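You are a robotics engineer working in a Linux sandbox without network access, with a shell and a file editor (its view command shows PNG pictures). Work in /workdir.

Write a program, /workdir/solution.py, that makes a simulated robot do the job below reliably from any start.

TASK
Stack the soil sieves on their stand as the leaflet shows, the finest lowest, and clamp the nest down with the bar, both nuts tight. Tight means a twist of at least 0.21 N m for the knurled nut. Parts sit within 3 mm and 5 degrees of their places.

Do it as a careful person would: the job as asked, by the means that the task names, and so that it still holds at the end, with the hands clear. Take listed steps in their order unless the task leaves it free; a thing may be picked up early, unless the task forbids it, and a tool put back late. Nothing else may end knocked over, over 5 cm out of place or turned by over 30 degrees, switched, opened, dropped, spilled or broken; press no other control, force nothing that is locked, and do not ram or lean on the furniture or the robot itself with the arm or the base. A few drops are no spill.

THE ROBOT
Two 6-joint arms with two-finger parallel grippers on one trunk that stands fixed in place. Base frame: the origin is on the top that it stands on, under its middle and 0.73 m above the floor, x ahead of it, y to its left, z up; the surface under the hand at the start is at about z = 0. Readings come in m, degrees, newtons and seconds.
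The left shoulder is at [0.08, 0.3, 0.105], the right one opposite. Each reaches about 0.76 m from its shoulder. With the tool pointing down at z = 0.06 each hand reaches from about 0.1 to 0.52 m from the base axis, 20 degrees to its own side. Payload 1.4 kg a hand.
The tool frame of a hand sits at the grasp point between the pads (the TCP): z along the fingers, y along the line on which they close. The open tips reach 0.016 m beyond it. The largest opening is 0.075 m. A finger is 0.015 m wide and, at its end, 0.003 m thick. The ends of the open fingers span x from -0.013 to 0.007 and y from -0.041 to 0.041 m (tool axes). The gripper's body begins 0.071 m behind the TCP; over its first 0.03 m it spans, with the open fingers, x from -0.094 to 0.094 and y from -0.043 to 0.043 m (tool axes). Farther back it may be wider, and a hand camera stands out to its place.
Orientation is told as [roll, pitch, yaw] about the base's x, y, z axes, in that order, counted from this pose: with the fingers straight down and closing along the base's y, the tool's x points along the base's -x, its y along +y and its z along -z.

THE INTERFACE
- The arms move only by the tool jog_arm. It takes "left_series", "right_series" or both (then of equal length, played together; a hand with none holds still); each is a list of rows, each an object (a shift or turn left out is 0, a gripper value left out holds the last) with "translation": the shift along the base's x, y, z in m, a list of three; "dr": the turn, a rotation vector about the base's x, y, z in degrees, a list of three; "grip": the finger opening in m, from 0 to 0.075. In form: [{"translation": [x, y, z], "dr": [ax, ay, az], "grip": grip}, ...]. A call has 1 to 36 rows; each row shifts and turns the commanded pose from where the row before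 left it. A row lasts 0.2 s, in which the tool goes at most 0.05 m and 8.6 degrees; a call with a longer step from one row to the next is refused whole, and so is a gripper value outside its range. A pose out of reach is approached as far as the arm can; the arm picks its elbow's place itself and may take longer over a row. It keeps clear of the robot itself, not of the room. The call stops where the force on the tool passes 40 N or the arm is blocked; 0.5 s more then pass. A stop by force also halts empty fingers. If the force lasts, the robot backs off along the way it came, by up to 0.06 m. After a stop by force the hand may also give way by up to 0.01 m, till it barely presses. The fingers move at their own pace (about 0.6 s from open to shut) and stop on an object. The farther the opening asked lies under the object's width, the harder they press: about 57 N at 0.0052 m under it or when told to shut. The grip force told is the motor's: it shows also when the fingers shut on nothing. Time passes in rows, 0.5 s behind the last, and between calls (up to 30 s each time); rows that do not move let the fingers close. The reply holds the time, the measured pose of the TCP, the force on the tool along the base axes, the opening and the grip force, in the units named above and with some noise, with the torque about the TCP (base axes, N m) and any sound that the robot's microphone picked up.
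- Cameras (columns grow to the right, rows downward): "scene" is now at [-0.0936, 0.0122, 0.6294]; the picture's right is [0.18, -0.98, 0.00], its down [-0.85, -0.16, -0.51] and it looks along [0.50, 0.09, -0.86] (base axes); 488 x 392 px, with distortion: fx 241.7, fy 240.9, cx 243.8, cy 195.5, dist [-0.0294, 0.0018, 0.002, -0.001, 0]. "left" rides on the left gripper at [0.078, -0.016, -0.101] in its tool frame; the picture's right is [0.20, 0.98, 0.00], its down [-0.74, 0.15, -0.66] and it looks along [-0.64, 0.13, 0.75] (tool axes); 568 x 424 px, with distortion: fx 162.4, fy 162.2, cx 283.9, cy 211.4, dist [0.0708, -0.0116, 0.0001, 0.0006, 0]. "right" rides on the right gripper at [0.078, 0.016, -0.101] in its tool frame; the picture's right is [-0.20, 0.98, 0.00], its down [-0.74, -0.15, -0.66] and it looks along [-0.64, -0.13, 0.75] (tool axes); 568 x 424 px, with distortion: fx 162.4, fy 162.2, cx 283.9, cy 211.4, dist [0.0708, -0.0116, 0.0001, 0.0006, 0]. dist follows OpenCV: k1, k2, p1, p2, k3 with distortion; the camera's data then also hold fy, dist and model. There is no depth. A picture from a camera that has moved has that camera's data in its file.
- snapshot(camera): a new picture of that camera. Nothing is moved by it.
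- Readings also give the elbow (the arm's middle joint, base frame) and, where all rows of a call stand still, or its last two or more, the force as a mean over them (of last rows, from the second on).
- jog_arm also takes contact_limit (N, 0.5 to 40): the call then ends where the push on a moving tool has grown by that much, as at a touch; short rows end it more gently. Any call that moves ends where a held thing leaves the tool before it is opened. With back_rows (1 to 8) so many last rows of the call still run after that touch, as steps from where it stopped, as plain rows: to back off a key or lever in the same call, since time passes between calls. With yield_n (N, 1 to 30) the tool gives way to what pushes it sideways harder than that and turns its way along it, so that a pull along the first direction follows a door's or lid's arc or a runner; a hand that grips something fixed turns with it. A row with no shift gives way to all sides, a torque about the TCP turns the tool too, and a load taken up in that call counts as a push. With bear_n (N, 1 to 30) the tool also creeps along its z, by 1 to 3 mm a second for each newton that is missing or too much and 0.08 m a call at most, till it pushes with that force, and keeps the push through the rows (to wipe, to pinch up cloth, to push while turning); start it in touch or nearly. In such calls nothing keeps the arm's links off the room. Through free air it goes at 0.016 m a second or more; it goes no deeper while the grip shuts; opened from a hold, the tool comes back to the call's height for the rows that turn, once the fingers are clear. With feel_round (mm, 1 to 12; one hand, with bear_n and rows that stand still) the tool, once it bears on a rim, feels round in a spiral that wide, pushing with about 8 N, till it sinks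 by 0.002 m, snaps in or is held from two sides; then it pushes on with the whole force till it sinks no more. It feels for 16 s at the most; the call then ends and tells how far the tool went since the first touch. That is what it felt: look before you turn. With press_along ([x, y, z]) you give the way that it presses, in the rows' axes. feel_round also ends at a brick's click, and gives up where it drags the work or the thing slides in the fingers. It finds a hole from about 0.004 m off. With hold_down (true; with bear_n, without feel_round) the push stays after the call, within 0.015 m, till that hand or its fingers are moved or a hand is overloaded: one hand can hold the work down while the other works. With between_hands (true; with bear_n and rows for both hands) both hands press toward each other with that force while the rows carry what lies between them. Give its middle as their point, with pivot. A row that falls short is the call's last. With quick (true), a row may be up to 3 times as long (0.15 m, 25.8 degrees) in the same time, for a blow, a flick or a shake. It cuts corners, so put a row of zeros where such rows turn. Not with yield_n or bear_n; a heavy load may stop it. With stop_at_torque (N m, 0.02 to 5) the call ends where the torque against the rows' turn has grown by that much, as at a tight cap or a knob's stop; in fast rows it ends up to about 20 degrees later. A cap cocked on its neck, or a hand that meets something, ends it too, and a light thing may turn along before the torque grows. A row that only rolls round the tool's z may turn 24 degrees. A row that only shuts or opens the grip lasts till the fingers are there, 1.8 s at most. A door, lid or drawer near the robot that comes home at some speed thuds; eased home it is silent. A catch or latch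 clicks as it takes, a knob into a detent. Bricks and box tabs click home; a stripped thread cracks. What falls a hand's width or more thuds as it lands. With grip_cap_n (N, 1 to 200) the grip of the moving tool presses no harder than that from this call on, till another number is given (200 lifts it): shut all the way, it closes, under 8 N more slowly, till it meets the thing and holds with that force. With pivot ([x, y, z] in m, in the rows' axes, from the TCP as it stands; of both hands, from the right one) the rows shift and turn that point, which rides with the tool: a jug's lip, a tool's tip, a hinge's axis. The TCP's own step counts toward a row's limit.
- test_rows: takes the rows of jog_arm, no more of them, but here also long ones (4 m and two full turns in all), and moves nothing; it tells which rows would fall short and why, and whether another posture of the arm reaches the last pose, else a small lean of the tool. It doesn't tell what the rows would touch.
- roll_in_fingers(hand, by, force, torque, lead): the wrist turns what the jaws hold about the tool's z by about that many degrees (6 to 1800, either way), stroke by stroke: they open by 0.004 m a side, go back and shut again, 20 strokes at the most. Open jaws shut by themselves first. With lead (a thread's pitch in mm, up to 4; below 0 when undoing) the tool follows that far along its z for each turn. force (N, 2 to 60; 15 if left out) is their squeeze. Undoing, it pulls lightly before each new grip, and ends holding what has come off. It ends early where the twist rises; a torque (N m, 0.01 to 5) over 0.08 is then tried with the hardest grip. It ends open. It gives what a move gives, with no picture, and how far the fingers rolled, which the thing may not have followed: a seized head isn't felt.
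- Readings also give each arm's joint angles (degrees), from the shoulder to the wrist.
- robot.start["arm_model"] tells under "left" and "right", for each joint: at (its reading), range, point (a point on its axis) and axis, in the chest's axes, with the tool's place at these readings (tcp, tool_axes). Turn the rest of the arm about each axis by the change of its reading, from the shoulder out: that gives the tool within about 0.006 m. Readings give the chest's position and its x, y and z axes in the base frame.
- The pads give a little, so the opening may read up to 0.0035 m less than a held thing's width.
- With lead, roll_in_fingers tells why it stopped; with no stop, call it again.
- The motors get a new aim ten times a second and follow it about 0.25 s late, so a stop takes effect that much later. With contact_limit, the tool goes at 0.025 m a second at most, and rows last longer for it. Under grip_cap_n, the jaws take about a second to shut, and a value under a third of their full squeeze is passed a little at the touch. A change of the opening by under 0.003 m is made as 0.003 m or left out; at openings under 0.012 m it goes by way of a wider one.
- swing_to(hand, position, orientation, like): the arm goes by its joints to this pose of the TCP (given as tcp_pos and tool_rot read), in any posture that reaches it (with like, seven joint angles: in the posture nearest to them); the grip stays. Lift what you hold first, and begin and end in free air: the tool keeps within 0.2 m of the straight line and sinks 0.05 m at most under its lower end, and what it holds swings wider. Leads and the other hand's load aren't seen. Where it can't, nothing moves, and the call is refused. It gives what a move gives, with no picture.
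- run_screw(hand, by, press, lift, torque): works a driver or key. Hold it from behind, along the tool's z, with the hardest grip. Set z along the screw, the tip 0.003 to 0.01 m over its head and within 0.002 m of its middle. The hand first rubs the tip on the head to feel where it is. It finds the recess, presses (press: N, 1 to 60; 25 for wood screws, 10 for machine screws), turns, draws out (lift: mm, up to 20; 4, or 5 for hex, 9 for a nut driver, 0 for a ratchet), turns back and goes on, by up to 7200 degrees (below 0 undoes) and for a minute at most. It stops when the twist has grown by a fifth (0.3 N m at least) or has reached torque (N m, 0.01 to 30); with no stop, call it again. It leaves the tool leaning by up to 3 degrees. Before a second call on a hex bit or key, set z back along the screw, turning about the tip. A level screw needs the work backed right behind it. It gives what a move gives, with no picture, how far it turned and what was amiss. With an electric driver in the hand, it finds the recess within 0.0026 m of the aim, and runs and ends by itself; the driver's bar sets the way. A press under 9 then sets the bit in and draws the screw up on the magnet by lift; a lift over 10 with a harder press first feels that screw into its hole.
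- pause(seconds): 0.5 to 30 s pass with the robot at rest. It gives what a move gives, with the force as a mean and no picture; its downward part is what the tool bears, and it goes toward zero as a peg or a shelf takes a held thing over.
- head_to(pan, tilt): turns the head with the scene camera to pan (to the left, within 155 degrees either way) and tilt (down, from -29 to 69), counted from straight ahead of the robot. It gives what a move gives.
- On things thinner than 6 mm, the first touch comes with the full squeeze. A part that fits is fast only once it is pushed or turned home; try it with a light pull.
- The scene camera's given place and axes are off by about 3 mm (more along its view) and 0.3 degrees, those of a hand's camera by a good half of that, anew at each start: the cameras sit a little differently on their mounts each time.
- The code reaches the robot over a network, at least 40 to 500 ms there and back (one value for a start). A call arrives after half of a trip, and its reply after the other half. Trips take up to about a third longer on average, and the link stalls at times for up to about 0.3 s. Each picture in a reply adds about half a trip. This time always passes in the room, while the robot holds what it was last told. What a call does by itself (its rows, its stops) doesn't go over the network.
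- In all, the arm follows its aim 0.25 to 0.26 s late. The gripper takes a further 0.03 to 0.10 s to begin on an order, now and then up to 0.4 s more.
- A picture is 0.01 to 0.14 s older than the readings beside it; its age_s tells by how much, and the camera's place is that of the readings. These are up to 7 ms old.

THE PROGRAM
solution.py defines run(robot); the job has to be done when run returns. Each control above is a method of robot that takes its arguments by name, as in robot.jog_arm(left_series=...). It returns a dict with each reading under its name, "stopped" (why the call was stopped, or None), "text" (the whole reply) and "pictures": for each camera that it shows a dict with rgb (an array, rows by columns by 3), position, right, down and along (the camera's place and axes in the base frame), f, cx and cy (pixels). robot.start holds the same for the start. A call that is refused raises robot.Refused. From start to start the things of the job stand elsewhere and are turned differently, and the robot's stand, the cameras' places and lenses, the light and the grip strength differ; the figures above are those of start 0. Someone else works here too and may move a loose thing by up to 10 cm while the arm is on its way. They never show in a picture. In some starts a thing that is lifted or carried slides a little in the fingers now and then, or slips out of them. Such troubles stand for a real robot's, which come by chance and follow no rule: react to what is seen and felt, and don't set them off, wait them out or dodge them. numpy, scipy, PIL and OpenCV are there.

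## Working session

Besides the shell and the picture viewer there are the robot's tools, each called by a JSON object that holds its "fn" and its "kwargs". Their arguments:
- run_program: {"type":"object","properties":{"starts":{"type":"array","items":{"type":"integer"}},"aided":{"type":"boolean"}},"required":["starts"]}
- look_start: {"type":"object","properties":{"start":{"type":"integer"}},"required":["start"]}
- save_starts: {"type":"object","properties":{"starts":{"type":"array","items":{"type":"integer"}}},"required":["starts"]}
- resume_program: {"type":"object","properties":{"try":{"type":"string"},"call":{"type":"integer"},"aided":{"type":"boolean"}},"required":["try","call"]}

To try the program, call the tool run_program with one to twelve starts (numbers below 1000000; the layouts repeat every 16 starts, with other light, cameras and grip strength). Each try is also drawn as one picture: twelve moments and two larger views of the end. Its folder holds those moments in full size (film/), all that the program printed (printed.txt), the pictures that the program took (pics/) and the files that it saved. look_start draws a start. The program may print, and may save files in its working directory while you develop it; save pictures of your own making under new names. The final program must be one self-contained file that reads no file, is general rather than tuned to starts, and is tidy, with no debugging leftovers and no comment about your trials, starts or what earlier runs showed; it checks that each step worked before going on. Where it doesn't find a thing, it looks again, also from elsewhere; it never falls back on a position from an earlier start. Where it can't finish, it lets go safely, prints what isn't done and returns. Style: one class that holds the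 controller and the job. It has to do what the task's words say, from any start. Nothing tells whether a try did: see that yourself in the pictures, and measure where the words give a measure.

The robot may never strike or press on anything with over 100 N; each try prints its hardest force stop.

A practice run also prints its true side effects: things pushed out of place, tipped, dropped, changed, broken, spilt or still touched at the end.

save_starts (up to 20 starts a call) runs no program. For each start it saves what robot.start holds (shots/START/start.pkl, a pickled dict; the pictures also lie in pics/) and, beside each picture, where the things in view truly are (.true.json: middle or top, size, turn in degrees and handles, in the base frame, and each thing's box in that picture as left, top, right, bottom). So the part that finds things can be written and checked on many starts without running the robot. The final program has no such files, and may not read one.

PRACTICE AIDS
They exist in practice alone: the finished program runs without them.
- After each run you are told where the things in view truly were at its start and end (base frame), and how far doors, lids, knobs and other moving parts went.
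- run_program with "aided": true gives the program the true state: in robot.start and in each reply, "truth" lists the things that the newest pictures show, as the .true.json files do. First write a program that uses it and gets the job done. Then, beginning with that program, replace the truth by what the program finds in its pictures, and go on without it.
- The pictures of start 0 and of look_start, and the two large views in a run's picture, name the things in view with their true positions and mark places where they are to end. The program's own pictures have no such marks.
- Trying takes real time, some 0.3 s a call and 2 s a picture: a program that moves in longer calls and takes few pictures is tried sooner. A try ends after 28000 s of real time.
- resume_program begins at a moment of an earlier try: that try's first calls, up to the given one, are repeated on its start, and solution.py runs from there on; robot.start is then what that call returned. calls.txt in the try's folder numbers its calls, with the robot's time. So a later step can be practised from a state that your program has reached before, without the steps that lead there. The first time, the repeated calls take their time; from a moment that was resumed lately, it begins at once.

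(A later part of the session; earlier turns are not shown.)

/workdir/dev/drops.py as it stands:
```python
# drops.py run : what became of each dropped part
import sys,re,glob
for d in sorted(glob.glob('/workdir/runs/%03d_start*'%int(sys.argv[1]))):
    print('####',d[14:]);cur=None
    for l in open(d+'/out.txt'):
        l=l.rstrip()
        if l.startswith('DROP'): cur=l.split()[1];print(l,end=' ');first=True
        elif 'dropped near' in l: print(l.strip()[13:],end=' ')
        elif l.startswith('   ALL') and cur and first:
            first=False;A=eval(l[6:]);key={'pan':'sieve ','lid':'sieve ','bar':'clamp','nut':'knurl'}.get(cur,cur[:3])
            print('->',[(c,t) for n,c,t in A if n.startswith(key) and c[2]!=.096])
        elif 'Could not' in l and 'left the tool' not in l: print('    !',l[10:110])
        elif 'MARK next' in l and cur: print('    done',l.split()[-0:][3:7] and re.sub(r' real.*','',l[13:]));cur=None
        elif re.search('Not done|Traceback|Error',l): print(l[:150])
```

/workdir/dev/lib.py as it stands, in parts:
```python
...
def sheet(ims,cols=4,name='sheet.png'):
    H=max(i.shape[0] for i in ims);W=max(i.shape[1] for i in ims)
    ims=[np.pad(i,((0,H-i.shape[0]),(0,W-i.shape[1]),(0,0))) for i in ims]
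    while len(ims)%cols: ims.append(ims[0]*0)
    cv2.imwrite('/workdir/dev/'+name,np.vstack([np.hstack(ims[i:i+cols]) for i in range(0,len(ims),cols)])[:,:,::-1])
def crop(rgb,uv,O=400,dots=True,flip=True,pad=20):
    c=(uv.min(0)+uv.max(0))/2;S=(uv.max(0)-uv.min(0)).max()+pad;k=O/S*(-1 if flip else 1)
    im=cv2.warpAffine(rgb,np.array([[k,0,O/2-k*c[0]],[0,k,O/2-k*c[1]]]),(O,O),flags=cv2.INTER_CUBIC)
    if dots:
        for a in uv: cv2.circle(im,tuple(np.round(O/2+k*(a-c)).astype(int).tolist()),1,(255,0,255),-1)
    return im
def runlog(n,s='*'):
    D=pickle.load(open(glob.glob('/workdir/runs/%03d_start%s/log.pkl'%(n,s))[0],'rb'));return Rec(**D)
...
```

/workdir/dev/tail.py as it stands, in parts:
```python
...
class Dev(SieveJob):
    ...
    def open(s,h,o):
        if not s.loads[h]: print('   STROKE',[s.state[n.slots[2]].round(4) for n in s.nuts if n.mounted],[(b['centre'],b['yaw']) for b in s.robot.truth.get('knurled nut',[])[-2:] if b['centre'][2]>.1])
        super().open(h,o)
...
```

{"fn": "run_program", "kwargs": {"starts": [50,51,52,54,55,56,57,58,60,61], "aided": true}}

```text
start 50: the program ran to its end; ended at 1035 s after 474 calls; force stops 0; side effects: none; picture: runs/035_start50/film.png
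truly, at the start (base frame, m): sieve stand middle [0.28, -0.013, 0.096], turned -176.0 degrees; sieve pan middle [0.416, -0.244, 0.015], turned -87.0 degrees; blue sieve middle [0.287, 0.361, 0.018], turned -77.0 degrees; green sieve middle [0.403, -0.509, 0.018], turned -119.0 degrees; yellow sieve middle [0.396, 0.222, 0.018], turned -90.0 degrees; red sieve middle [0.19, -0.219, 0.018], turned -102.0 degrees; sieve lid middle [0.225, 0.152, 0.017], turned -81.0 degrees; clamp bar middle [0.525, 0.39, 0.008], turned -161.0 degrees; knurled nut middle [0.328, -0.373, 0.01], turned 149.0 degrees; knurled nut middle [0.532, -0.209, 0.01], turned 11.0 degrees; sieve leaflet middle [0.611, 0.068, 0.133], turned -90.0 degrees; soil bag packet middle [0.64, -0.5, 0.025], turned -86.0 degrees
truly, at the end (base frame, m): sieve stand middle [0.28, -0.013, 0.096], turned -176.0 degrees; sieve pan middle [0.28, -0.013, 0.033], turned -63.0 degrees; blue sieve middle [0.28, -0.013, 0.059], turned -104.0 degrees; green sieve middle [0.281, -0.013, 0.087], turned -54.0 degrees; yellow sieve middle [0.298, 0.138, 0.024], turned 116.0 degrees; red sieve middle [0.19, -0.219, 0.018], turned -102.0 degrees; sieve lid middle [0.222, 0.155, 0.017], turned -78.0 degrees; clamp bar middle [0.525, 0.39, 0.008], turned -161.0 degrees; knurled nut middle [0.328, -0.373, 0.01], turned 149.0 degrees; knurled nut middle [0.532, -0.209, 0.01], turned 11.0 degrees
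real 1395 s, 474 calls

start 51: the program ran to its end; ended at 856 s after 393 calls; force stops 0; side effects: none; picture: runs/035_start51/film.png
truly, at the start (base frame, m): sieve stand middle [0.248, -0.031, 0.096], turned 9.0 degrees; sieve pan middle [0.407, -0.205, 0.015], turned -7.0 degrees; blue sieve middle [0.252, 0.295, 0.018], turned -147.0 degrees; green sieve middle [0.24, -0.359, 0.018], turned -7.0 degrees; yellow sieve middle [0.42, 0.145, 0.018], turned 67.0 degrees; red sieve middle [0.156, -0.201, 0.018], turned 7.0 degrees; sieve lid middle [0.18, 0.133, 0.017], turned 23.0 degrees; clamp bar middle [0.579, 0.342, 0.008], turned -148.0 degrees; knurled nut middle [0.301, -0.487, 0.01], turned 52.0 degrees; knurled nut middle [0.392, -0.301, 0.01], turned -9.0 degrees; soil bag packet middle [0.64, -0.5, 0.025], turned -86.0 degrees; sieve leaflet middle [0.613, -0.03, 0.133], turned -89.0 degrees
truly, at the end (base frame, m): sieve stand middle [0.248, -0.031, 0.096], turned 9.0 degrees; sieve pan middle [0.249, -0.033, 0.033], turned -3.0 degrees; blue sieve middle [0.249, -0.031, 0.059], turned -127.0 degrees; green sieve middle [0.25, -0.031, 0.087], turned 3.0 degrees; yellow sieve middle [0.199, 0.167, 0.026], turned 10.0 degrees; red sieve middle [0.156, -0.201, 0.018], turned 7.0 degrees; sieve lid middle [0.18, 0.137, 0.017], turned 24.0 degrees; clamp bar middle [0.579, 0.342, 0.008], turned -148.0 degrees; knurled nut middle [0.301, -0.487, 0.01], turned 52.0 degrees; knurled nut middle [0.392, -0.301, 0.01], turned -9.0 degrees
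real 1256 s, 393 calls

start 52: the program ran to its end; ended at 899 s after 515 calls; force stops 0; side effects: none; picture: runs/035_start52/film.png
truly, at the start (base frame, m): sieve stand middle [0.357, -0.117, 0.096], turned 11.0 degrees; sieve pan middle [0.614, -0.427, 0.015], turned 154.0 degrees; blue sieve middle [0.215, 0.238, 0.018], turned -92.0 degrees; green sieve middle [0.16, -0.44, 0.018], turned 81.0 degrees; yellow sieve middle [0.432, 0.094, 0.018], turned 100.0 degrees; red sieve middle [0.334, -0.305, 0.018], turned -141.0 degrees; sieve lid middle [0.257, 0.084, 0.017], turned 145.0 degrees; clamp bar middle [0.531, 0.288, 0.008], turned -29.0 degrees; knurled nut middle [0.289, -0.466, 0.01], turned -65.0 degrees; knurled nut middle [0.354, -0.527, 0.01], turned 152.0 degrees; sieve leaflet middle [0.611, -0.03, 0.133], turned -90.0 degrees; soil bag packet middle [0.64, -0.6, 0.025], turned -86.0 degrees
truly, at the end (base frame, m): sieve stand middle [0.357, -0.117, 0.096], turned 11.0 degrees; sieve pan middle [0.358, -0.116, 0.033], turned -147.0 degrees; blue sieve middle [0.359, -0.116, 0.059], turned -161.0 degrees; green sieve middle [0.36, -0.115, 0.087], turned 108.0 degrees; yellow sieve middle [0.359, -0.115, 0.115], turned 85.0 degrees; red sieve middle [0.358, -0.115, 0.143], turned -102.0 degrees; sieve lid middle [0.357, -0.116, 0.169], turned 152.0 degrees; clamp bar middle [0.358, -0.118, 0.172], turned -168.0 degrees; knurled nut middle [0.289, -0.466, 0.01], turned -65.0 degrees; knurled nut middle [0.433, -0.101, 0.197], turned 110.0 degrees; sieve leaflet middle [0.611, -0.03, 0.133], turned -90.0 degrees
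real 1529 s, 515 calls

start 54: the program ran to its end; ended at 637 s after 314 calls; force stops 0; side effects: none; picture: runs/035_start54/film.png
truly, at the start (base frame, m): sieve stand middle [0.39, -0.018, 0.096], turned 90.0 degrees; sieve pan middle [0.437, -0.53, 0.015], turned -44.0 degrees; blue sieve middle [0.219, 0.348, 0.018], turned -92.0 degrees; green sieve middle [0.228, -0.372, 0.018], turned 120.0 degrees; yellow sieve middle [0.391, 0.159, 0.018], turned -87.0 degrees; red sieve middle [0.273, -0.199, 0.018], turned -73.0 degrees; sieve lid middle [0.251, 0.214, 0.017], turned -168.0 degrees; clamp bar middle [0.47, 0.364, 0.008], turned 87.0 degrees; knurled nut middle [0.499, -0.35, 0.01], turned -76.0 degrees; knurled nut middle [0.434, -0.36, 0.01], turned 94.0 degrees; sieve leaflet middle [0.624, -0.056, 0.133], turned -90.0 degrees; soil bag packet middle [0.64, -0.5, 0.025], turned -86.0 degrees
truly, at the end (base frame, m): sieve stand middle [0.39, -0.018, 0.096], turned 90.0 degrees; sieve pan middle [0.389, -0.018, 0.033], turned 47.0 degrees; blue sieve middle [0.389, -0.018, 0.059], turned 166.0 degrees; green sieve middle [0.39, -0.018, 0.087], turned -35.0 degrees; yellow sieve middle [0.271, -0.069, 0.018], turned 125.0 degrees; red sieve middle [0.273, -0.199, 0.018], turned -73.0 degrees; sieve lid middle [0.251, 0.214, 0.017], turned -168.0 degrees; clamp bar middle [0.47, 0.364, 0.008], turned 87.0 degrees; knurled nut middle [0.499, -0.35, 0.01], turned -76.0 degrees; knurled nut middle [0.434, -0.36, 0.01], turned 94.0 degrees
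real 955 s, 314 calls

start 55: the program ran to its end; ended at 1090 s after 446 calls; force stops 0; side effects: none; picture: runs/035_start55/film.png
truly, at the start (base frame, m): sieve stand middle [0.247, 0.179, 0.096], turned 17.0 degrees; sieve pan middle [0.406, -0.02, 0.015], turned -12.0 degrees; blue sieve middle [0.381, 0.58, 0.018], turned -28.0 degrees; green sieve middle [0.171, -0.161, 0.018], turned -98.0 degrees; yellow sieve middle [0.422, 0.411, 0.018], turned -82.0 degrees; red sieve middle [0.157, -0.01, 0.018], turned 40.0 degrees; sieve lid middle [0.281, 0.38, 0.017], turned -108.0 degrees; clamp bar middle [0.586, 0.594, 0.008], turned 130.0 degrees; knurled nut middle [0.368, -0.137, 0.01], turned -99.0 degrees; knurled nut middle [0.607, -0.157, 0.01], turned -112.0 degrees; soil bag packet middle [0.64, -0.3, 0.025], turned -86.0 degrees; sieve leaflet middle [0.604, 0.096, 0.133], turned -93.0 degrees
truly, at the end (base frame, m): sieve stand middle [0.247, 0.179, 0.096], turned 17.0 degrees; sieve pan middle [0.249, 0.178, 0.033], turned -15.0 degrees; blue sieve middle [0.225, 0.248, 0.042], turned -80.0 degrees; green sieve middle [0.171, -0.161, 0.018], turned -98.0 degrees; yellow sieve middle [0.422, 0.411, 0.018], turned -82.0 degrees; red sieve middle [0.157, -0.01, 0.018], turned 40.0 degrees; sieve lid middle [0.281, 0.38, 0.017], turned -108.0 degrees; clamp bar middle [0.586, 0.594, 0.008], turned 130.0 degrees; knurled nut middle [0.368, -0.137, 0.01], turned -99.0 degrees; knurled nut middle [0.607, -0.157, 0.01], turned -112.0 degrees
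real 1414 s, 446 calls

start 56: the program ran to its end; ended at 637 s after 345 calls; force stops 0; side effects: none; picture: runs/035_start56/film.png
truly, at the start (base frame, m): sieve stand middle [0.264, 0.003, 0.096], turned 168.0 degrees; sieve pan middle [0.437, -0.199, 0.015], turned -71.0 degrees; blue sieve middle [0.34, 0.426, 0.018], turned -95.0 degrees; green sieve middle [0.218, -0.363, 0.018], turned 23.0 degrees; yellow sieve middle [0.375, 0.227, 0.018], turned -71.0 degrees; red sieve middle [0.216, -0.171, 0.018], turned -146.0 degrees; sieve lid middle [0.215, 0.197, 0.017], turned -85.0 degrees; clamp bar middle [0.59, 0.326, 0.008], turned 59.0 degrees; knurled nut middle [0.412, -0.418, 0.01], turned -125.0 degrees; knurled nut middle [0.383, -0.522, 0.01], turned -45.0 degrees; soil bag packet middle [0.64, -0.5, 0.025], turned -86.0 degrees; sieve leaflet middle [0.62, -0.039, 0.133], turned -90.0 degrees
truly, at the end (base frame, m): sieve stand middle [0.264, 0.003, 0.096], turned 168.0 degrees; sieve pan middle [0.265, 0.001, 0.033], turned -87.0 degrees; blue sieve middle [0.266, 0.0, 0.059], turned -158.0 degrees; green sieve middle [0.266, 0.001, 0.087], turned 81.0 degrees; yellow sieve middle [0.266, 0.002, 0.115], turned -113.0 degrees; red sieve middle [0.265, 0.002, 0.143], turned -136.0 degrees; sieve lid middle [0.265, 0.002, 0.169], turned -21.0 degrees; clamp bar middle [0.265, 0.003, 0.172], turned -12.0 degrees; knurled nut middle [0.412, -0.418, 0.01], turned -125.0 degrees; knurled nut middle [0.341, -0.014, 0.197], turned -14.0 degrees; sieve leaflet middle [0.62, -0.039, 0.133], turned -90.0 degrees
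real 1086 s, 345 calls

start 57: the program ran to its end; ended at 666 s after 347 calls; force stops 0; side effects: none; picture: runs/035_start57/film.png
truly, at the start (base frame, m): sieve stand middle [0.376, -0.019, 0.096], turned 9.0 degrees; sieve pan middle [0.427, -0.19, 0.015], turned -80.0 degrees; blue sieve middle [0.299, 0.362, 0.018], turned -133.0 degrees; green sieve middle [0.279, -0.448, 0.018], turned -28.0 degrees; yellow sieve middle [0.437, 0.134, 0.018], turned 89.0 degrees; red sieve middle [0.22, -0.229, 0.018], turned 70.0 degrees; sieve lid middle [0.153, 0.022, 0.017], turned 15.0 degrees; clamp bar middle [0.508, 0.307, 0.008], turned 177.0 degrees; knurled nut middle [0.511, -0.329, 0.01], turned 77.0 degrees; knurled nut middle [0.546, -0.258, 0.01], turned 133.0 degrees; soil bag packet middle [0.64, -0.5, 0.025], turned -86.0 degrees; sieve leaflet middle [0.617, -0.004, 0.133], turned -91.0 degrees
truly, at the end (base frame, m): sieve stand middle [0.376, -0.019, 0.096], turned 9.0 degrees; sieve pan middle [0.376, -0.018, 0.033], turned -145.0 degrees; blue sieve middle [0.377, -0.019, 0.059], turned 161.0 degrees; green sieve middle [0.377, -0.02, 0.087], turned 30.0 degrees; yellow sieve middle [0.378, -0.019, 0.115], turned 80.0 degrees; red sieve middle [0.378, -0.018, 0.143], turned 102.0 degrees; sieve lid middle [0.378, -0.019, 0.169], turned -18.0 degrees; clamp bar middle [0.377, -0.019, 0.172], turned -171.0 degrees; knurled nut middle [0.299, -0.031, 0.197], turned 75.0 degrees; knurled nut middle [0.546, -0.258, 0.01], turned 133.0 degrees; sieve leaflet middle [0.617, -0.004, 0.133], turned -91.0 degrees
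real 1076 s, 347 calls

start 58: the program ran to its end; ended at 1382 s after 555 calls; force stops 0; side effects: none; picture: runs/035_start58/film.png
truly, at the start (base frame, m): sieve stand middle [0.358, 0.014, 0.096], turned -18.0 degrees; sieve pan middle [0.43, -0.172, 0.015], turned -88.0 degrees; blue sieve middle [0.319, 0.347, 0.018], turned -88.0 degrees; green sieve middle [0.225, -0.43, 0.018], turned -20.0 degrees; yellow sieve middle [0.443, 0.207, 0.018], turned -84.0 degrees; red sieve middle [0.29, -0.229, 0.018], turned 175.0 degrees; sieve lid middle [0.292, 0.18, 0.017], turned -94.0 degrees; clamp bar middle [0.526, 0.444, 0.008], turned -25.0 degrees; knurled nut middle [0.138, -0.077, 0.01], turned 147.0 degrees; knurled nut middle [0.445, -0.384, 0.01], turned -12.0 degrees; soil bag packet middle [0.64, -0.5, 0.025], turned -86.0 degrees; sieve leaflet middle [0.612, 0.011, 0.133], turned -89.0 degrees
truly, at the end (base frame, m): sieve stand middle [0.358, 0.014, 0.096], turned -18.0 degrees; sieve pan middle [0.358, 0.016, 0.033], turned -120.0 degrees; blue sieve middle [0.358, 0.017, 0.059], turned -133.0 degrees; green sieve middle [0.347, -0.065, 0.049], turned 20.0 degrees; yellow sieve middle [0.443, 0.207, 0.018], turned -84.0 degrees; red sieve middle [0.29, -0.229, 0.018], turned 175.0 degrees; sieve lid middle [0.292, 0.18, 0.017], turned -94.0 degrees; clamp bar middle [0.526, 0.444, 0.008], turned -25.0 degrees; knurled nut middle [0.138, -0.077, 0.01], turned 147.0 degrees; knurled nut middle [0.445, -0.384, 0.01], turned -12.0 degrees
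real 1779 s, 555 calls

start 60: the program ran to its end; ended at 1035 s after 441 calls; force stops 0; side effects: none; picture: runs/035_start60/film.png
truly, at the start (base frame, m): sieve stand middle [0.342, 0.072, 0.096], turned -167.0 degrees; sieve pan middle [0.523, -0.243, 0.015], turned 81.0 degrees; blue sieve middle [0.304, 0.46, 0.018], turned 5.0 degrees; green sieve middle [0.304, -0.364, 0.018], turned -96.0 degrees; yellow sieve middle [0.415, 0.285, 0.018], turned -87.0 degrees; red sieve middle [0.182, -0.113, 0.018], turned -135.0 degrees; sieve lid middle [0.266, 0.27, 0.017], turned -176.0 degrees; clamp bar middle [0.558, 0.502, 0.008], turned 50.0 degrees; knurled nut middle [0.384, -0.095, 0.01], turned 6.0 degrees; knurled nut middle [0.505, -0.373, 0.01], turned 10.0 degrees; soil bag packet middle [0.64, -0.4, 0.025], turned -86.0 degrees; sieve leaflet middle [0.609, 0.08, 0.133], turned -90.0 degrees
truly, at the end (base frame, m): sieve stand middle [0.342, 0.072, 0.096], turned -167.0 degrees; sieve pan middle [0.342, 0.073, 0.033], turned 112.0 degrees; blue sieve middle [0.344, 0.157, 0.04], turned -46.0 degrees; green sieve middle [0.304, -0.364, 0.018], turned -96.0 degrees; yellow sieve middle [0.415, 0.285, 0.018], turned -87.0 degrees; red sieve middle [0.182, -0.113, 0.018], turned -135.0 degrees; sieve lid middle [0.266, 0.27, 0.017], turned -176.0 degrees; clamp bar middle [0.558, 0.502, 0.008], turned 50.0 degrees; knurled nut middle [0.384, -0.095, 0.01], turned 6.0 degrees; knurled nut middle [0.505, -0.373, 0.01], turned 10.0 degrees
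real 1456 s, 441 calls

start 61: the program ran to its end; ended at 635 s after 360 calls; force stops 0; side effects: none; picture: runs/035_start61/film.png
truly, at the start (base frame, m): sieve stand middle [0.315, 0.048, 0.096], turned 87.0 degrees; sieve pan middle [0.426, -0.147, 0.015], turned 90.0 degrees; blue sieve middle [0.341, 0.431, 0.018], turned 95.0 degrees; green sieve middle [0.273, -0.333, 0.018], turned 13.0 degrees; yellow sieve middle [0.422, 0.228, 0.018], turned -87.0 degrees; red sieve middle [0.272, -0.161, 0.018], turned 112.0 degrees; sieve lid middle [0.249, 0.258, 0.017], turned -125.0 degrees; clamp bar middle [0.533, 0.461, 0.008], turned -176.0 degrees; knurled nut middle [0.386, -0.274, 0.01], turned -84.0 degrees; knurled nut middle [0.405, -0.396, 0.01], turned -21.0 degrees; soil bag packet middle [0.64, -0.4, 0.025], turned -86.0 degrees; sieve leaflet middle [0.621, 0.076, 0.133], turned -91.0 degrees
truly, at the end (base frame, m): sieve stand middle [0.315, 0.048, 0.096], turned 87.0 degrees; sieve pan middle [0.316, 0.048, 0.033], turned 159.0 degrees; blue sieve middle [0.316, 0.048, 0.059], turned 20.0 degrees; green sieve middle [0.316, 0.049, 0.087], turned 91.0 degrees; yellow sieve middle [0.316, 0.047, 0.115], turned -126.0 degrees; red sieve middle [0.316, 0.047, 0.143], turned 132.0 degrees; sieve lid middle [0.316, 0.047, 0.169], turned -176.0 degrees; clamp bar middle [0.316, 0.047, 0.172], turned 87.0 degrees; knurled nut middle [0.311, -0.03, 0.197], turned -94.0 degrees; knurled nut middle [0.405, -0.396, 0.01], turned -21.0 degrees; sieve leaflet middle [0.621, 0.076, 0.133], turned -91.0 degrees
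real 1038 s, 360 calls
```

```bash
cd /workdir && cp dev/sol_run033.py solution.py; python3 dev/drops.py 35 | uniq -c | cut -c5-170 | sed 's/Not done.*/NOT DONE/'
```

```text
  1 #### 035_start50
  1 DROP pan row 2 of 12 [ 0.3432 -0.1581  0.0972] -> [([0.399, -0.194, 0.015], 0), ([0.225, 0.152, 0.017], 0)]
  1     done fit the blue 79
  1 DROP green row 3 of 21 [ 0.4177 -0.3634  0.1025] -> [([0.41, -0.407, 0.018], 0)]
  1     done fit the yellow 160
  1 DROP yellow row 10 of 15 [0.3016 0.0322 0.1654] -> [([0.298, 0.138, 0.024], 173)]
  1     ! fit the yellow yet: the yellow is not to be found.
  1     ! fit the yellow yet: the yellow was not where it had been.
  1     ! fit the yellow yet: the yellow is not to be found.
  1     ! fit the yellow yet: the yellow was not where it had been.
  1     ! fit the yellow yet: the yellow is not to be found.
  3     ! fit the yellow yet: the yellow is out of reach.
  1     ! fit the yellow yet: the yellow was not where it had been.
  1 NOT DONE
  1 #### 035_start51
  1 DROP yellow row 8 of 13 [0.2706 0.0295 0.1519] -> [([0.199, 0.167, 0.026], 170)]
  2     ! fit the yellow yet: the yellow was not where it had been.
  1     ! fit the yellow yet: the left arm was stopped: row 15 (row 15: the arm would meet the robot's body; s
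  1     ! fit the yellow yet: the yellow was not where it had been.
  1     ! fit the yellow yet: the yellow is not to be found.
  1     ! fit the yellow yet: the yellow was not where it had been.
  1     ! fit the yellow yet: the yellow is out of reach.
  1     ! fit the yellow yet: the yellow is not to be found.
  1     ! fit the yellow yet: the yellow was not where it had been.
  1 NOT DONE
  1 #### 035_start52
  1 DROP pan row 1 of 18 [ 0.5324 -0.3859  0.0832] -> [([0.598, -0.414, 0.015], 0), ([0.257, 0.084, 0.017], 0)]
  1     ! fit the pan yet: the right arm was stopped: row 13 (row 13: joint 4 at its end (1 is at the shoulder
  1     done fit the blue 83
  1 DROP blue row 17 of 20 [ 0.3775 -0.1637  0.0939] -> [([0.35, -0.118, 0.062], 16)]
  1     done fit the green 131
  1 DROP green row 10 of 17 [ 0.3534 -0.1167  0.1384] -> [([0.352, -0.218, 0.045], 11)]
  1     done fit the yellow 202
  1 DROP lid row 14 of 17 [ 0.3577 -0.1224  0.2017] -> [([0.358, -0.116, 0.033], 0), ([0.36, -0.112, 0.174], 26)]
  2     ! fit the lid yet: the lid does not go into its seat.
  1     done fit the bar 376
  1 DROP bar row 9 of 17 [ 0.3286 -0.0628  0.2086] -> [([0.277, -0.003, 0.008], 0)]
  1     done put on nut 1 452
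  1 DROP nut 1 row 2 of 25 [ 0.3912 -0.43    0.1082] -> [([0.289, -0.466, 0.01], 0), ([0.382, -0.499, 0.013], 38)]
  1     done run down nut 1 515
  1 #### 035_start54
  1 DROP blue row 18 of 27 [0.2564 0.0004 0.1238] -> [([0.302, 0.072, 0.027], 14)]
  1     done fit the green 96
  1 DROP green row 11 of 31 [ 0.2687 -0.1984  0.104 ] -> [([0.289, -0.269, 0.037], 28)]
  1     done fit the yellow 148
  1 DROP yellow row 10 of 16 [ 0.3201 -0.032   0.1656] -> [([0.271, -0.069, 0.018], 180)]
  2     ! fit the yellow yet: the yellow is out of reach.
  1     ! fit the yellow yet: the yellow is not to be found.
  1     ! fit the yellow yet: the yellow is out of reach.
  1     ! fit the yellow yet: the yellow was not where it had been.
  4     ! fit the yellow yet: the yellow is out of reach.
  1 NOT DONE
  1 #### 035_start55
  1 DROP pan row 0 of 13 [0.3836 0.0016 0.0787] -> [([0.407, -0.021, 0.015], 0), ([0.281, 0.38, 0.017], 0)]
  1     done fit the blue 74
  1 DROP blue row 14 of 20 [0.2408 0.2452 0.1202] -> [([0.225, 0.248, 0.042], 40)]
  1     ! fit the blue yet: the blue is not to be found.
  1     ! fit the blue yet: the left arm was stopped: row 12 (row 12: the arm would meet the robot's body; sho
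  1     ! fit the blue yet: the left arm was stopped: row 11 (row 11: the arm would meet the robot's body; sho
  4     ! fit the blue yet: the blue is not to be found.
  1     ! fit the blue yet: the left arm was stopped: row 6 (row 6: the arm would meet the robot's body; short
  1     ! fit the blue yet: the left arm was stopped: row 3 (row 3: the arm would meet the robot's body; short
  1 NOT DONE
  1 #### 035_start56
  1 DROP pan row 5 of 15 [ 0.2927 -0.1277  0.09  ] -> [([0.347, -0.114, 0.026], 14), ([0.215, 0.197, 0.017], 0)]
  1     done fit the blue 73
  1     ! fit the blue yet: the blue was not where it had been.
  1 DROP green row 16 of 20 [ 0.2612 -0.044   0.119 ] -> [([0.286, -0.106, 0.028], 14)]
  1     done fit the yellow 161
  1 DROP lid row 11 of 17 [0.2703 0.0238 0.2165] -> [([0.265, 0.001, 0.033], 0), ([0.238, 0.202, 0.017], 0)]
  1     done fit the bar 264
  1 DROP bar row 21 of 24 [0.2669 0.0044 0.2209] -> [([0.355, 0.15, 0.008], 0)]
  1     done put on nut 1 318
  1 #### 035_start57
  1 DROP pan row 3 of 10 [ 0.411  -0.1057  0.094 ] -> [([0.415, -0.117, 0.027], 16), ([0.153, 0.022, 0.017], 0)]
  1     done fit the blue 73
  1     ! fit the blue yet: the blue was not where it had been.
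  1 DROP blue row 9 of 16 [0.3717 0.0624 0.1309] -> [([0.368, 0.12, 0.037], 28)]
  1     done fit the green 151
  1 DROP green row 3 of 21 [ 0.3815 -0.3644  0.0854] -> [([0.362, -0.378, 0.018], 0)]
  1     done fit the yellow 201
  1 #### 035_start58
  1 DROP pan row 2 of 14 [ 0.3843 -0.1747  0.0895] -> [([0.417, -0.159, 0.015], 0), ([0.292, 0.18, 0.017], 0)]
  1     done fit the blue 74
  1 DROP green row 19 of 22 [ 0.3444 -0.0349  0.1209] -> [([0.347, -0.065, 0.049], 61)]
  9     ! fit the green yet: the green is not to be found.
  1 NOT DONE
  1 #### 035_start60
  1 DROP blue row 12 of 18 [0.3409 0.1461 0.1179] -> [([0.344, 0.157, 0.04], 36)]
  1     ! fit the blue yet: the blue is not to be found.
  1     ! fit the blue yet: the blue was not where it had been.
  6     ! fit the blue yet: the blue is not to be found.
  1     ! fit the blue yet: the blue was not where it had been.
  1 NOT DONE
  1 #### 035_start61
  1 DROP pan row 19 of 22 [0.268  0.0424 0.0652] -> [([0.285, 0.048, 0.04], 0), ([0.249, 0.258, 0.017], 0)]
  1     ! fit the pan yet: the pan is not seen in the fingers.
  1     done fit the blue 91
  1 DROP blue row 22 of 28 [0.2675 0.0377 0.1326] -> [([0.319, 0.048, 0.062], 13)]
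  1     done fit the green 139
  1 DROP green row 13 of 25 [ 0.1594 -0.0254  0.1254] -> [([0.228, -0.064, 0.027], 13)]
  1     ! fit the green yet: the right arm was stopped: row 1 (row 1: joint 4 at its end (1 is at the shoulder
  1     done fit the yellow 200
  1 DROP bar row 4 of 26 [0.4594 0.3067 0.1206] -> [([0.473, 0.355, 0.008], 0)]
  1     done put on nut 1 334
```

```bash
cd /workdir && for r in 26 27 32 33; do python3 dev/brief.py $r | grep -E "^##|slide|left the tool" | grep -B1 -E "slide|left the tool" | grep -v "^--" | sed 's/^## \(start[0-9]*\).*/\1/' | cut -c1-60 | tr '\n' ' '; echo; done
```

```text
start3    ! #249 put on nut 1 yet: the right arm was stopped: stopp 
start37    ! slide pan @41 16mm 3deg 
start65    ! slide bar @221 5mm 0deg start66    ! slide red @146 4mm 2deg start70    ! slide green @100 17mm 1deg 
start78    ! #179 fit the lid yet: the right arm was stopped: stoppe start84    ! slide bar @246 5mm 0deg start86    ! slide bar @201 9mm 1deg start87    ! slide bar @228 5mm 0deg 
```

```bash
cd /workdir && grep -h "sight yellow\|seek.*yellow" runs/035_start54/out.txt | tail -12 | cut -c1-150; grep -h "sight lid\|seek.*lid" runs/031_start53/out.txt | tail -8 | cut -c1-150
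```

```text
  seek @276 yellow False ['0.43', '0.49', '0.15', '0.16']
  @279 l sight yellow False sc 0.00 ev 241 su 11.3 d [ -1.4 -22.8 -11.3   3.    0.5 -11.2] [0.0, 0.0, 0.101, 0.0, 0.0, 0.0]
  @282 r sight yellow False sc 0.00 ev 214 su 14.2 d [  6.5 -25.9   7.6   5.1   0.9   0.2] [0.0, 0.0, 0.101, 0.0, 0.0, 0.0]
  @287 r sight yellow True sc 0.55 ev 140 su 3.6 d [ -4.  -12.3   5.7   1.3  -0.3   0.2] [0.3011, -0.0651, 0.0217, 0.0, 0.2729, 181.2467]
  seek @287 yellow True ['0.55', '0.43', '0.05', '0.55']
  @295 r sight yellow True sc 0.52 ev 97 su 0.5 d [-0.1  0.1 -0.1 -3.2  3.4  3.4] [0.2829, -0.0598, 0.0352, 0.0, 5.6487, 179.1513]
  seek @295 yellow True ['0.53', '0.48', '0.09', '0.52']
  seek @302 yellow False ['0.45', '0.47']
  @305 l sight yellow False sc 0.00 ev 209 su 3.9 d [-11.1  -7.3  -7.5   9.8  -2.7  -4.2] [0.0, 0.0, 0.101, 0.0, 0.0, 0.0]
  @308 r sight yellow False sc 0.00 ev 217 su 18.0 d [-16.2 -26.9   0.1   0.6  -0.3   0.1] [0.0, 0.0, 0.101, 0.0, 0.0, 0.0]
  @313 r sight yellow True sc 0.56 ev 140 su 6.1 d [  1.4 -16.8   7.3   1.7   0.   -0.3] [0.2938, -0.0491, 0.0178, 0.0, -1.3195, 181.0687]
  seek @313 yellow True ['0.57', '0.45', '0.09', '0.56']
  seek @599 lid False []
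  seek @601 lid False []
  seek @604 lid False ['0.04', '0.12']
  seek @606 lid False ['0.32']
  seek @608 lid False ['0.11']
  seek @610 lid False ['0.02', '0.59']
  seek @612 lid False []
  seek @614 lid False ['0.56']
```

```bash
cd /workdir && python3 - <<'E'
exec(open('/workdir/dev/lib.py').read())
ims=[]
for run,s,name,zmax in ((35,54,'yellow sieve',.03),(35,50,'yellow sieve',.03),(31,53,'sieve lid',.03)):
    D=runlog(run,s);c=[]
    for i,(k,a,o) in enumerate(D.log):
        if k=='snapshot' and a['camera']!='scene':
            for t in o.get('truth',[]):
                if t['name']==name and t['tilt']>160:
                    b=t['box'];c.append((min(b[2]-b[0],2*(b[3]-b[1])),i,b))
    c.sort(reverse=True);print(run,s,[(x[0],x[1]) for x in c[:6]])
    for _,i,b in c[:4]: ims.append(crop(list(D.log[i][2]['pictures'].values())[0]['rgb'],np.array(b).reshape(2,2).astype(float),380,False))
sheet(ims,4)
E
```

```text
Traceback (most recent call last):
  File "<stdin>", line 9, in <module>
KeyError: 'box'
```

View /workdir/dev/sheet.png

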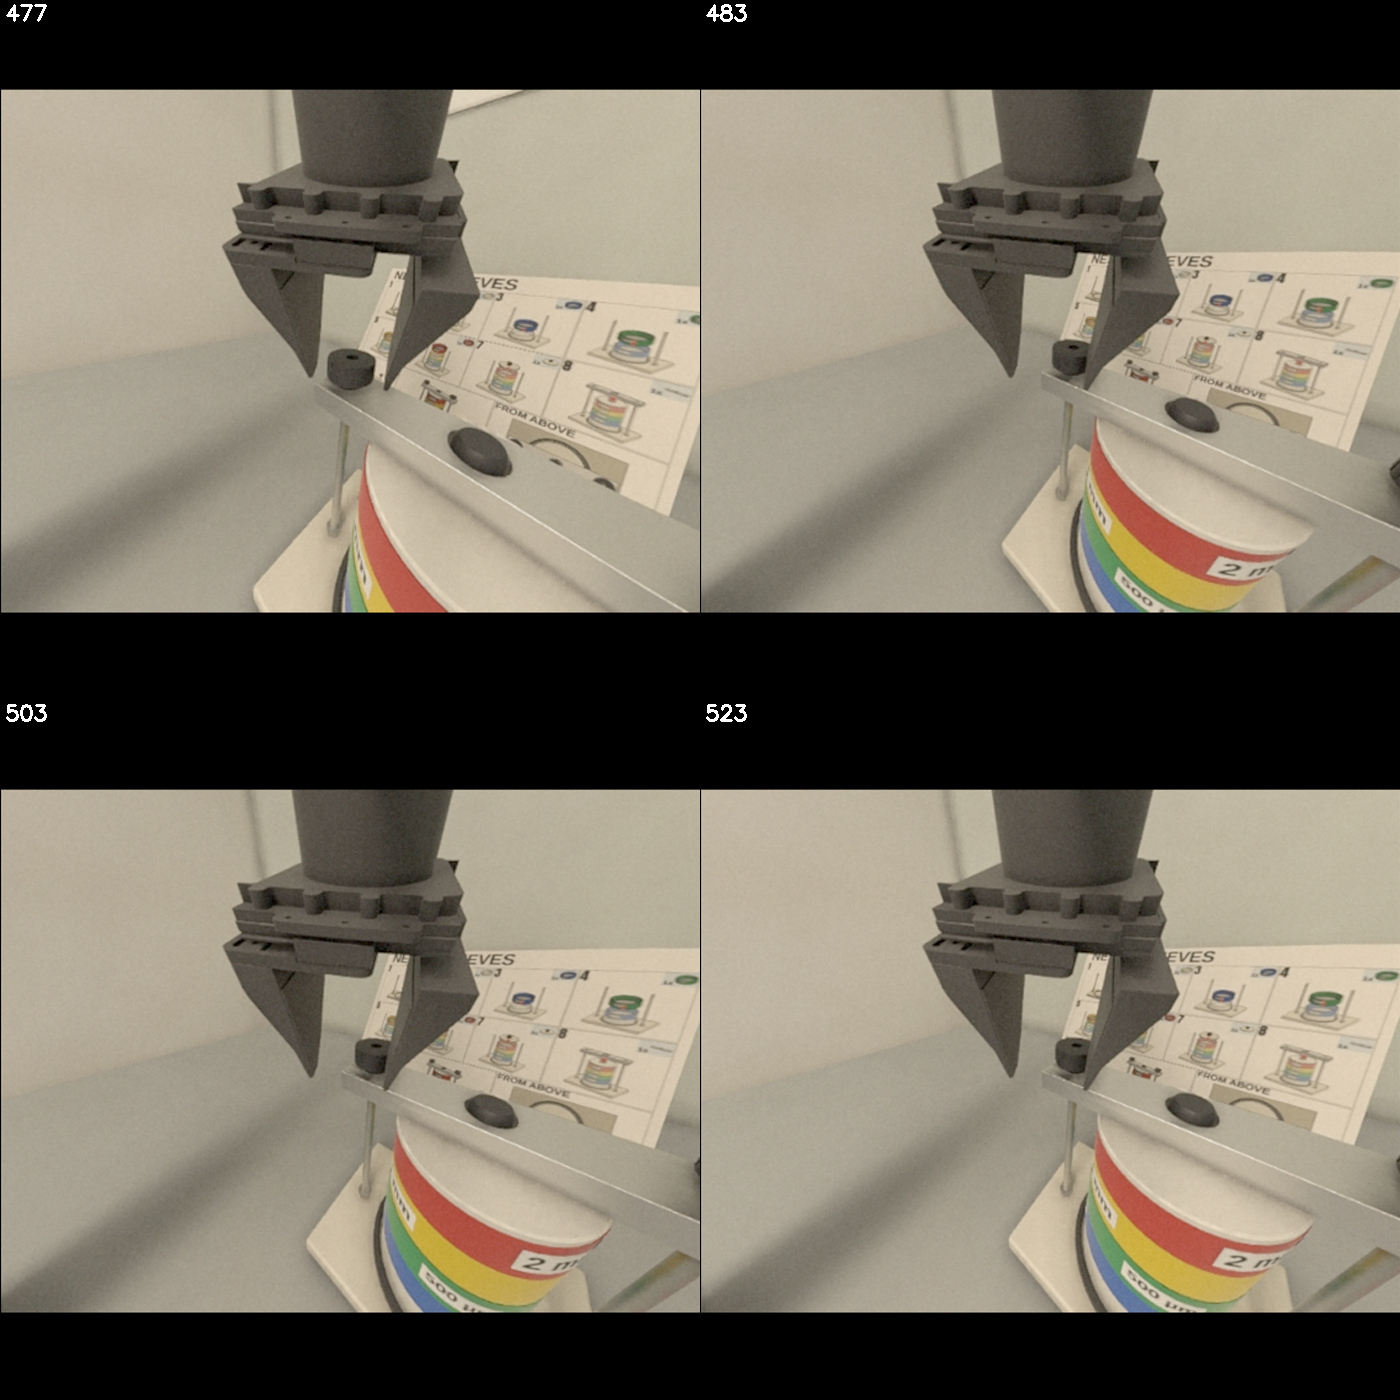

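```bash
cd /workdir; ls; wc -l src/*.py; cat dev/mk.sh; ls dev | head -100
```

```text
__pycache__
dev
pics
runs
shots
solution.py
src
start0
  349 src/a_model.py
  300 src/b_vision.py
  502 src/c_control.py
  448 src/d_job.py
    4 src/e_run.py
 1603 total
#!/bin/bash
# usage: mk.sh  (final)  |  mk.sh script.py (development build)
cd /workdir
if [ -n "$1" ]; then cat src/[a-d]_*.py dev/tail.py $1 > solution.py; else cat src/[a-e]_*.py > solution.py; fi
python3 -m py_compile solution.py && wc -l solution.py
a.png
acc.py
ba.py
base.py
brief.py
brief.sh
cal.pkl
cal.py
cal2.py
cal3.py
cen.py
cen2.py
cen3.py
det.py
drops.py
ed.py
fing.py
fing2.py
fric.py
hand.png
hand.py
kin0.py
lay.py
leaf.png
leaf.py
lib.py
m_parts.py
m_stand.py
mk.sh
nutshow.py
panfit.py
panviews.pkl
partfit.py
partviews.pkl
plan.py
rewatch.py
s1.py
s2.py
s3.py
s4.py
scene0.png
scene1.png
scene2.png
scene3.png
seg.sh
sheet.png
sheet.py
show.py
sol_run032.py
sol_run033.py
src_ctx4
src_ctx5
src_ctx6
src_ctx7
t.py
t2.py
t3.py
tail.py
thr.py
vis.py
vis0.py
zoom.py
```

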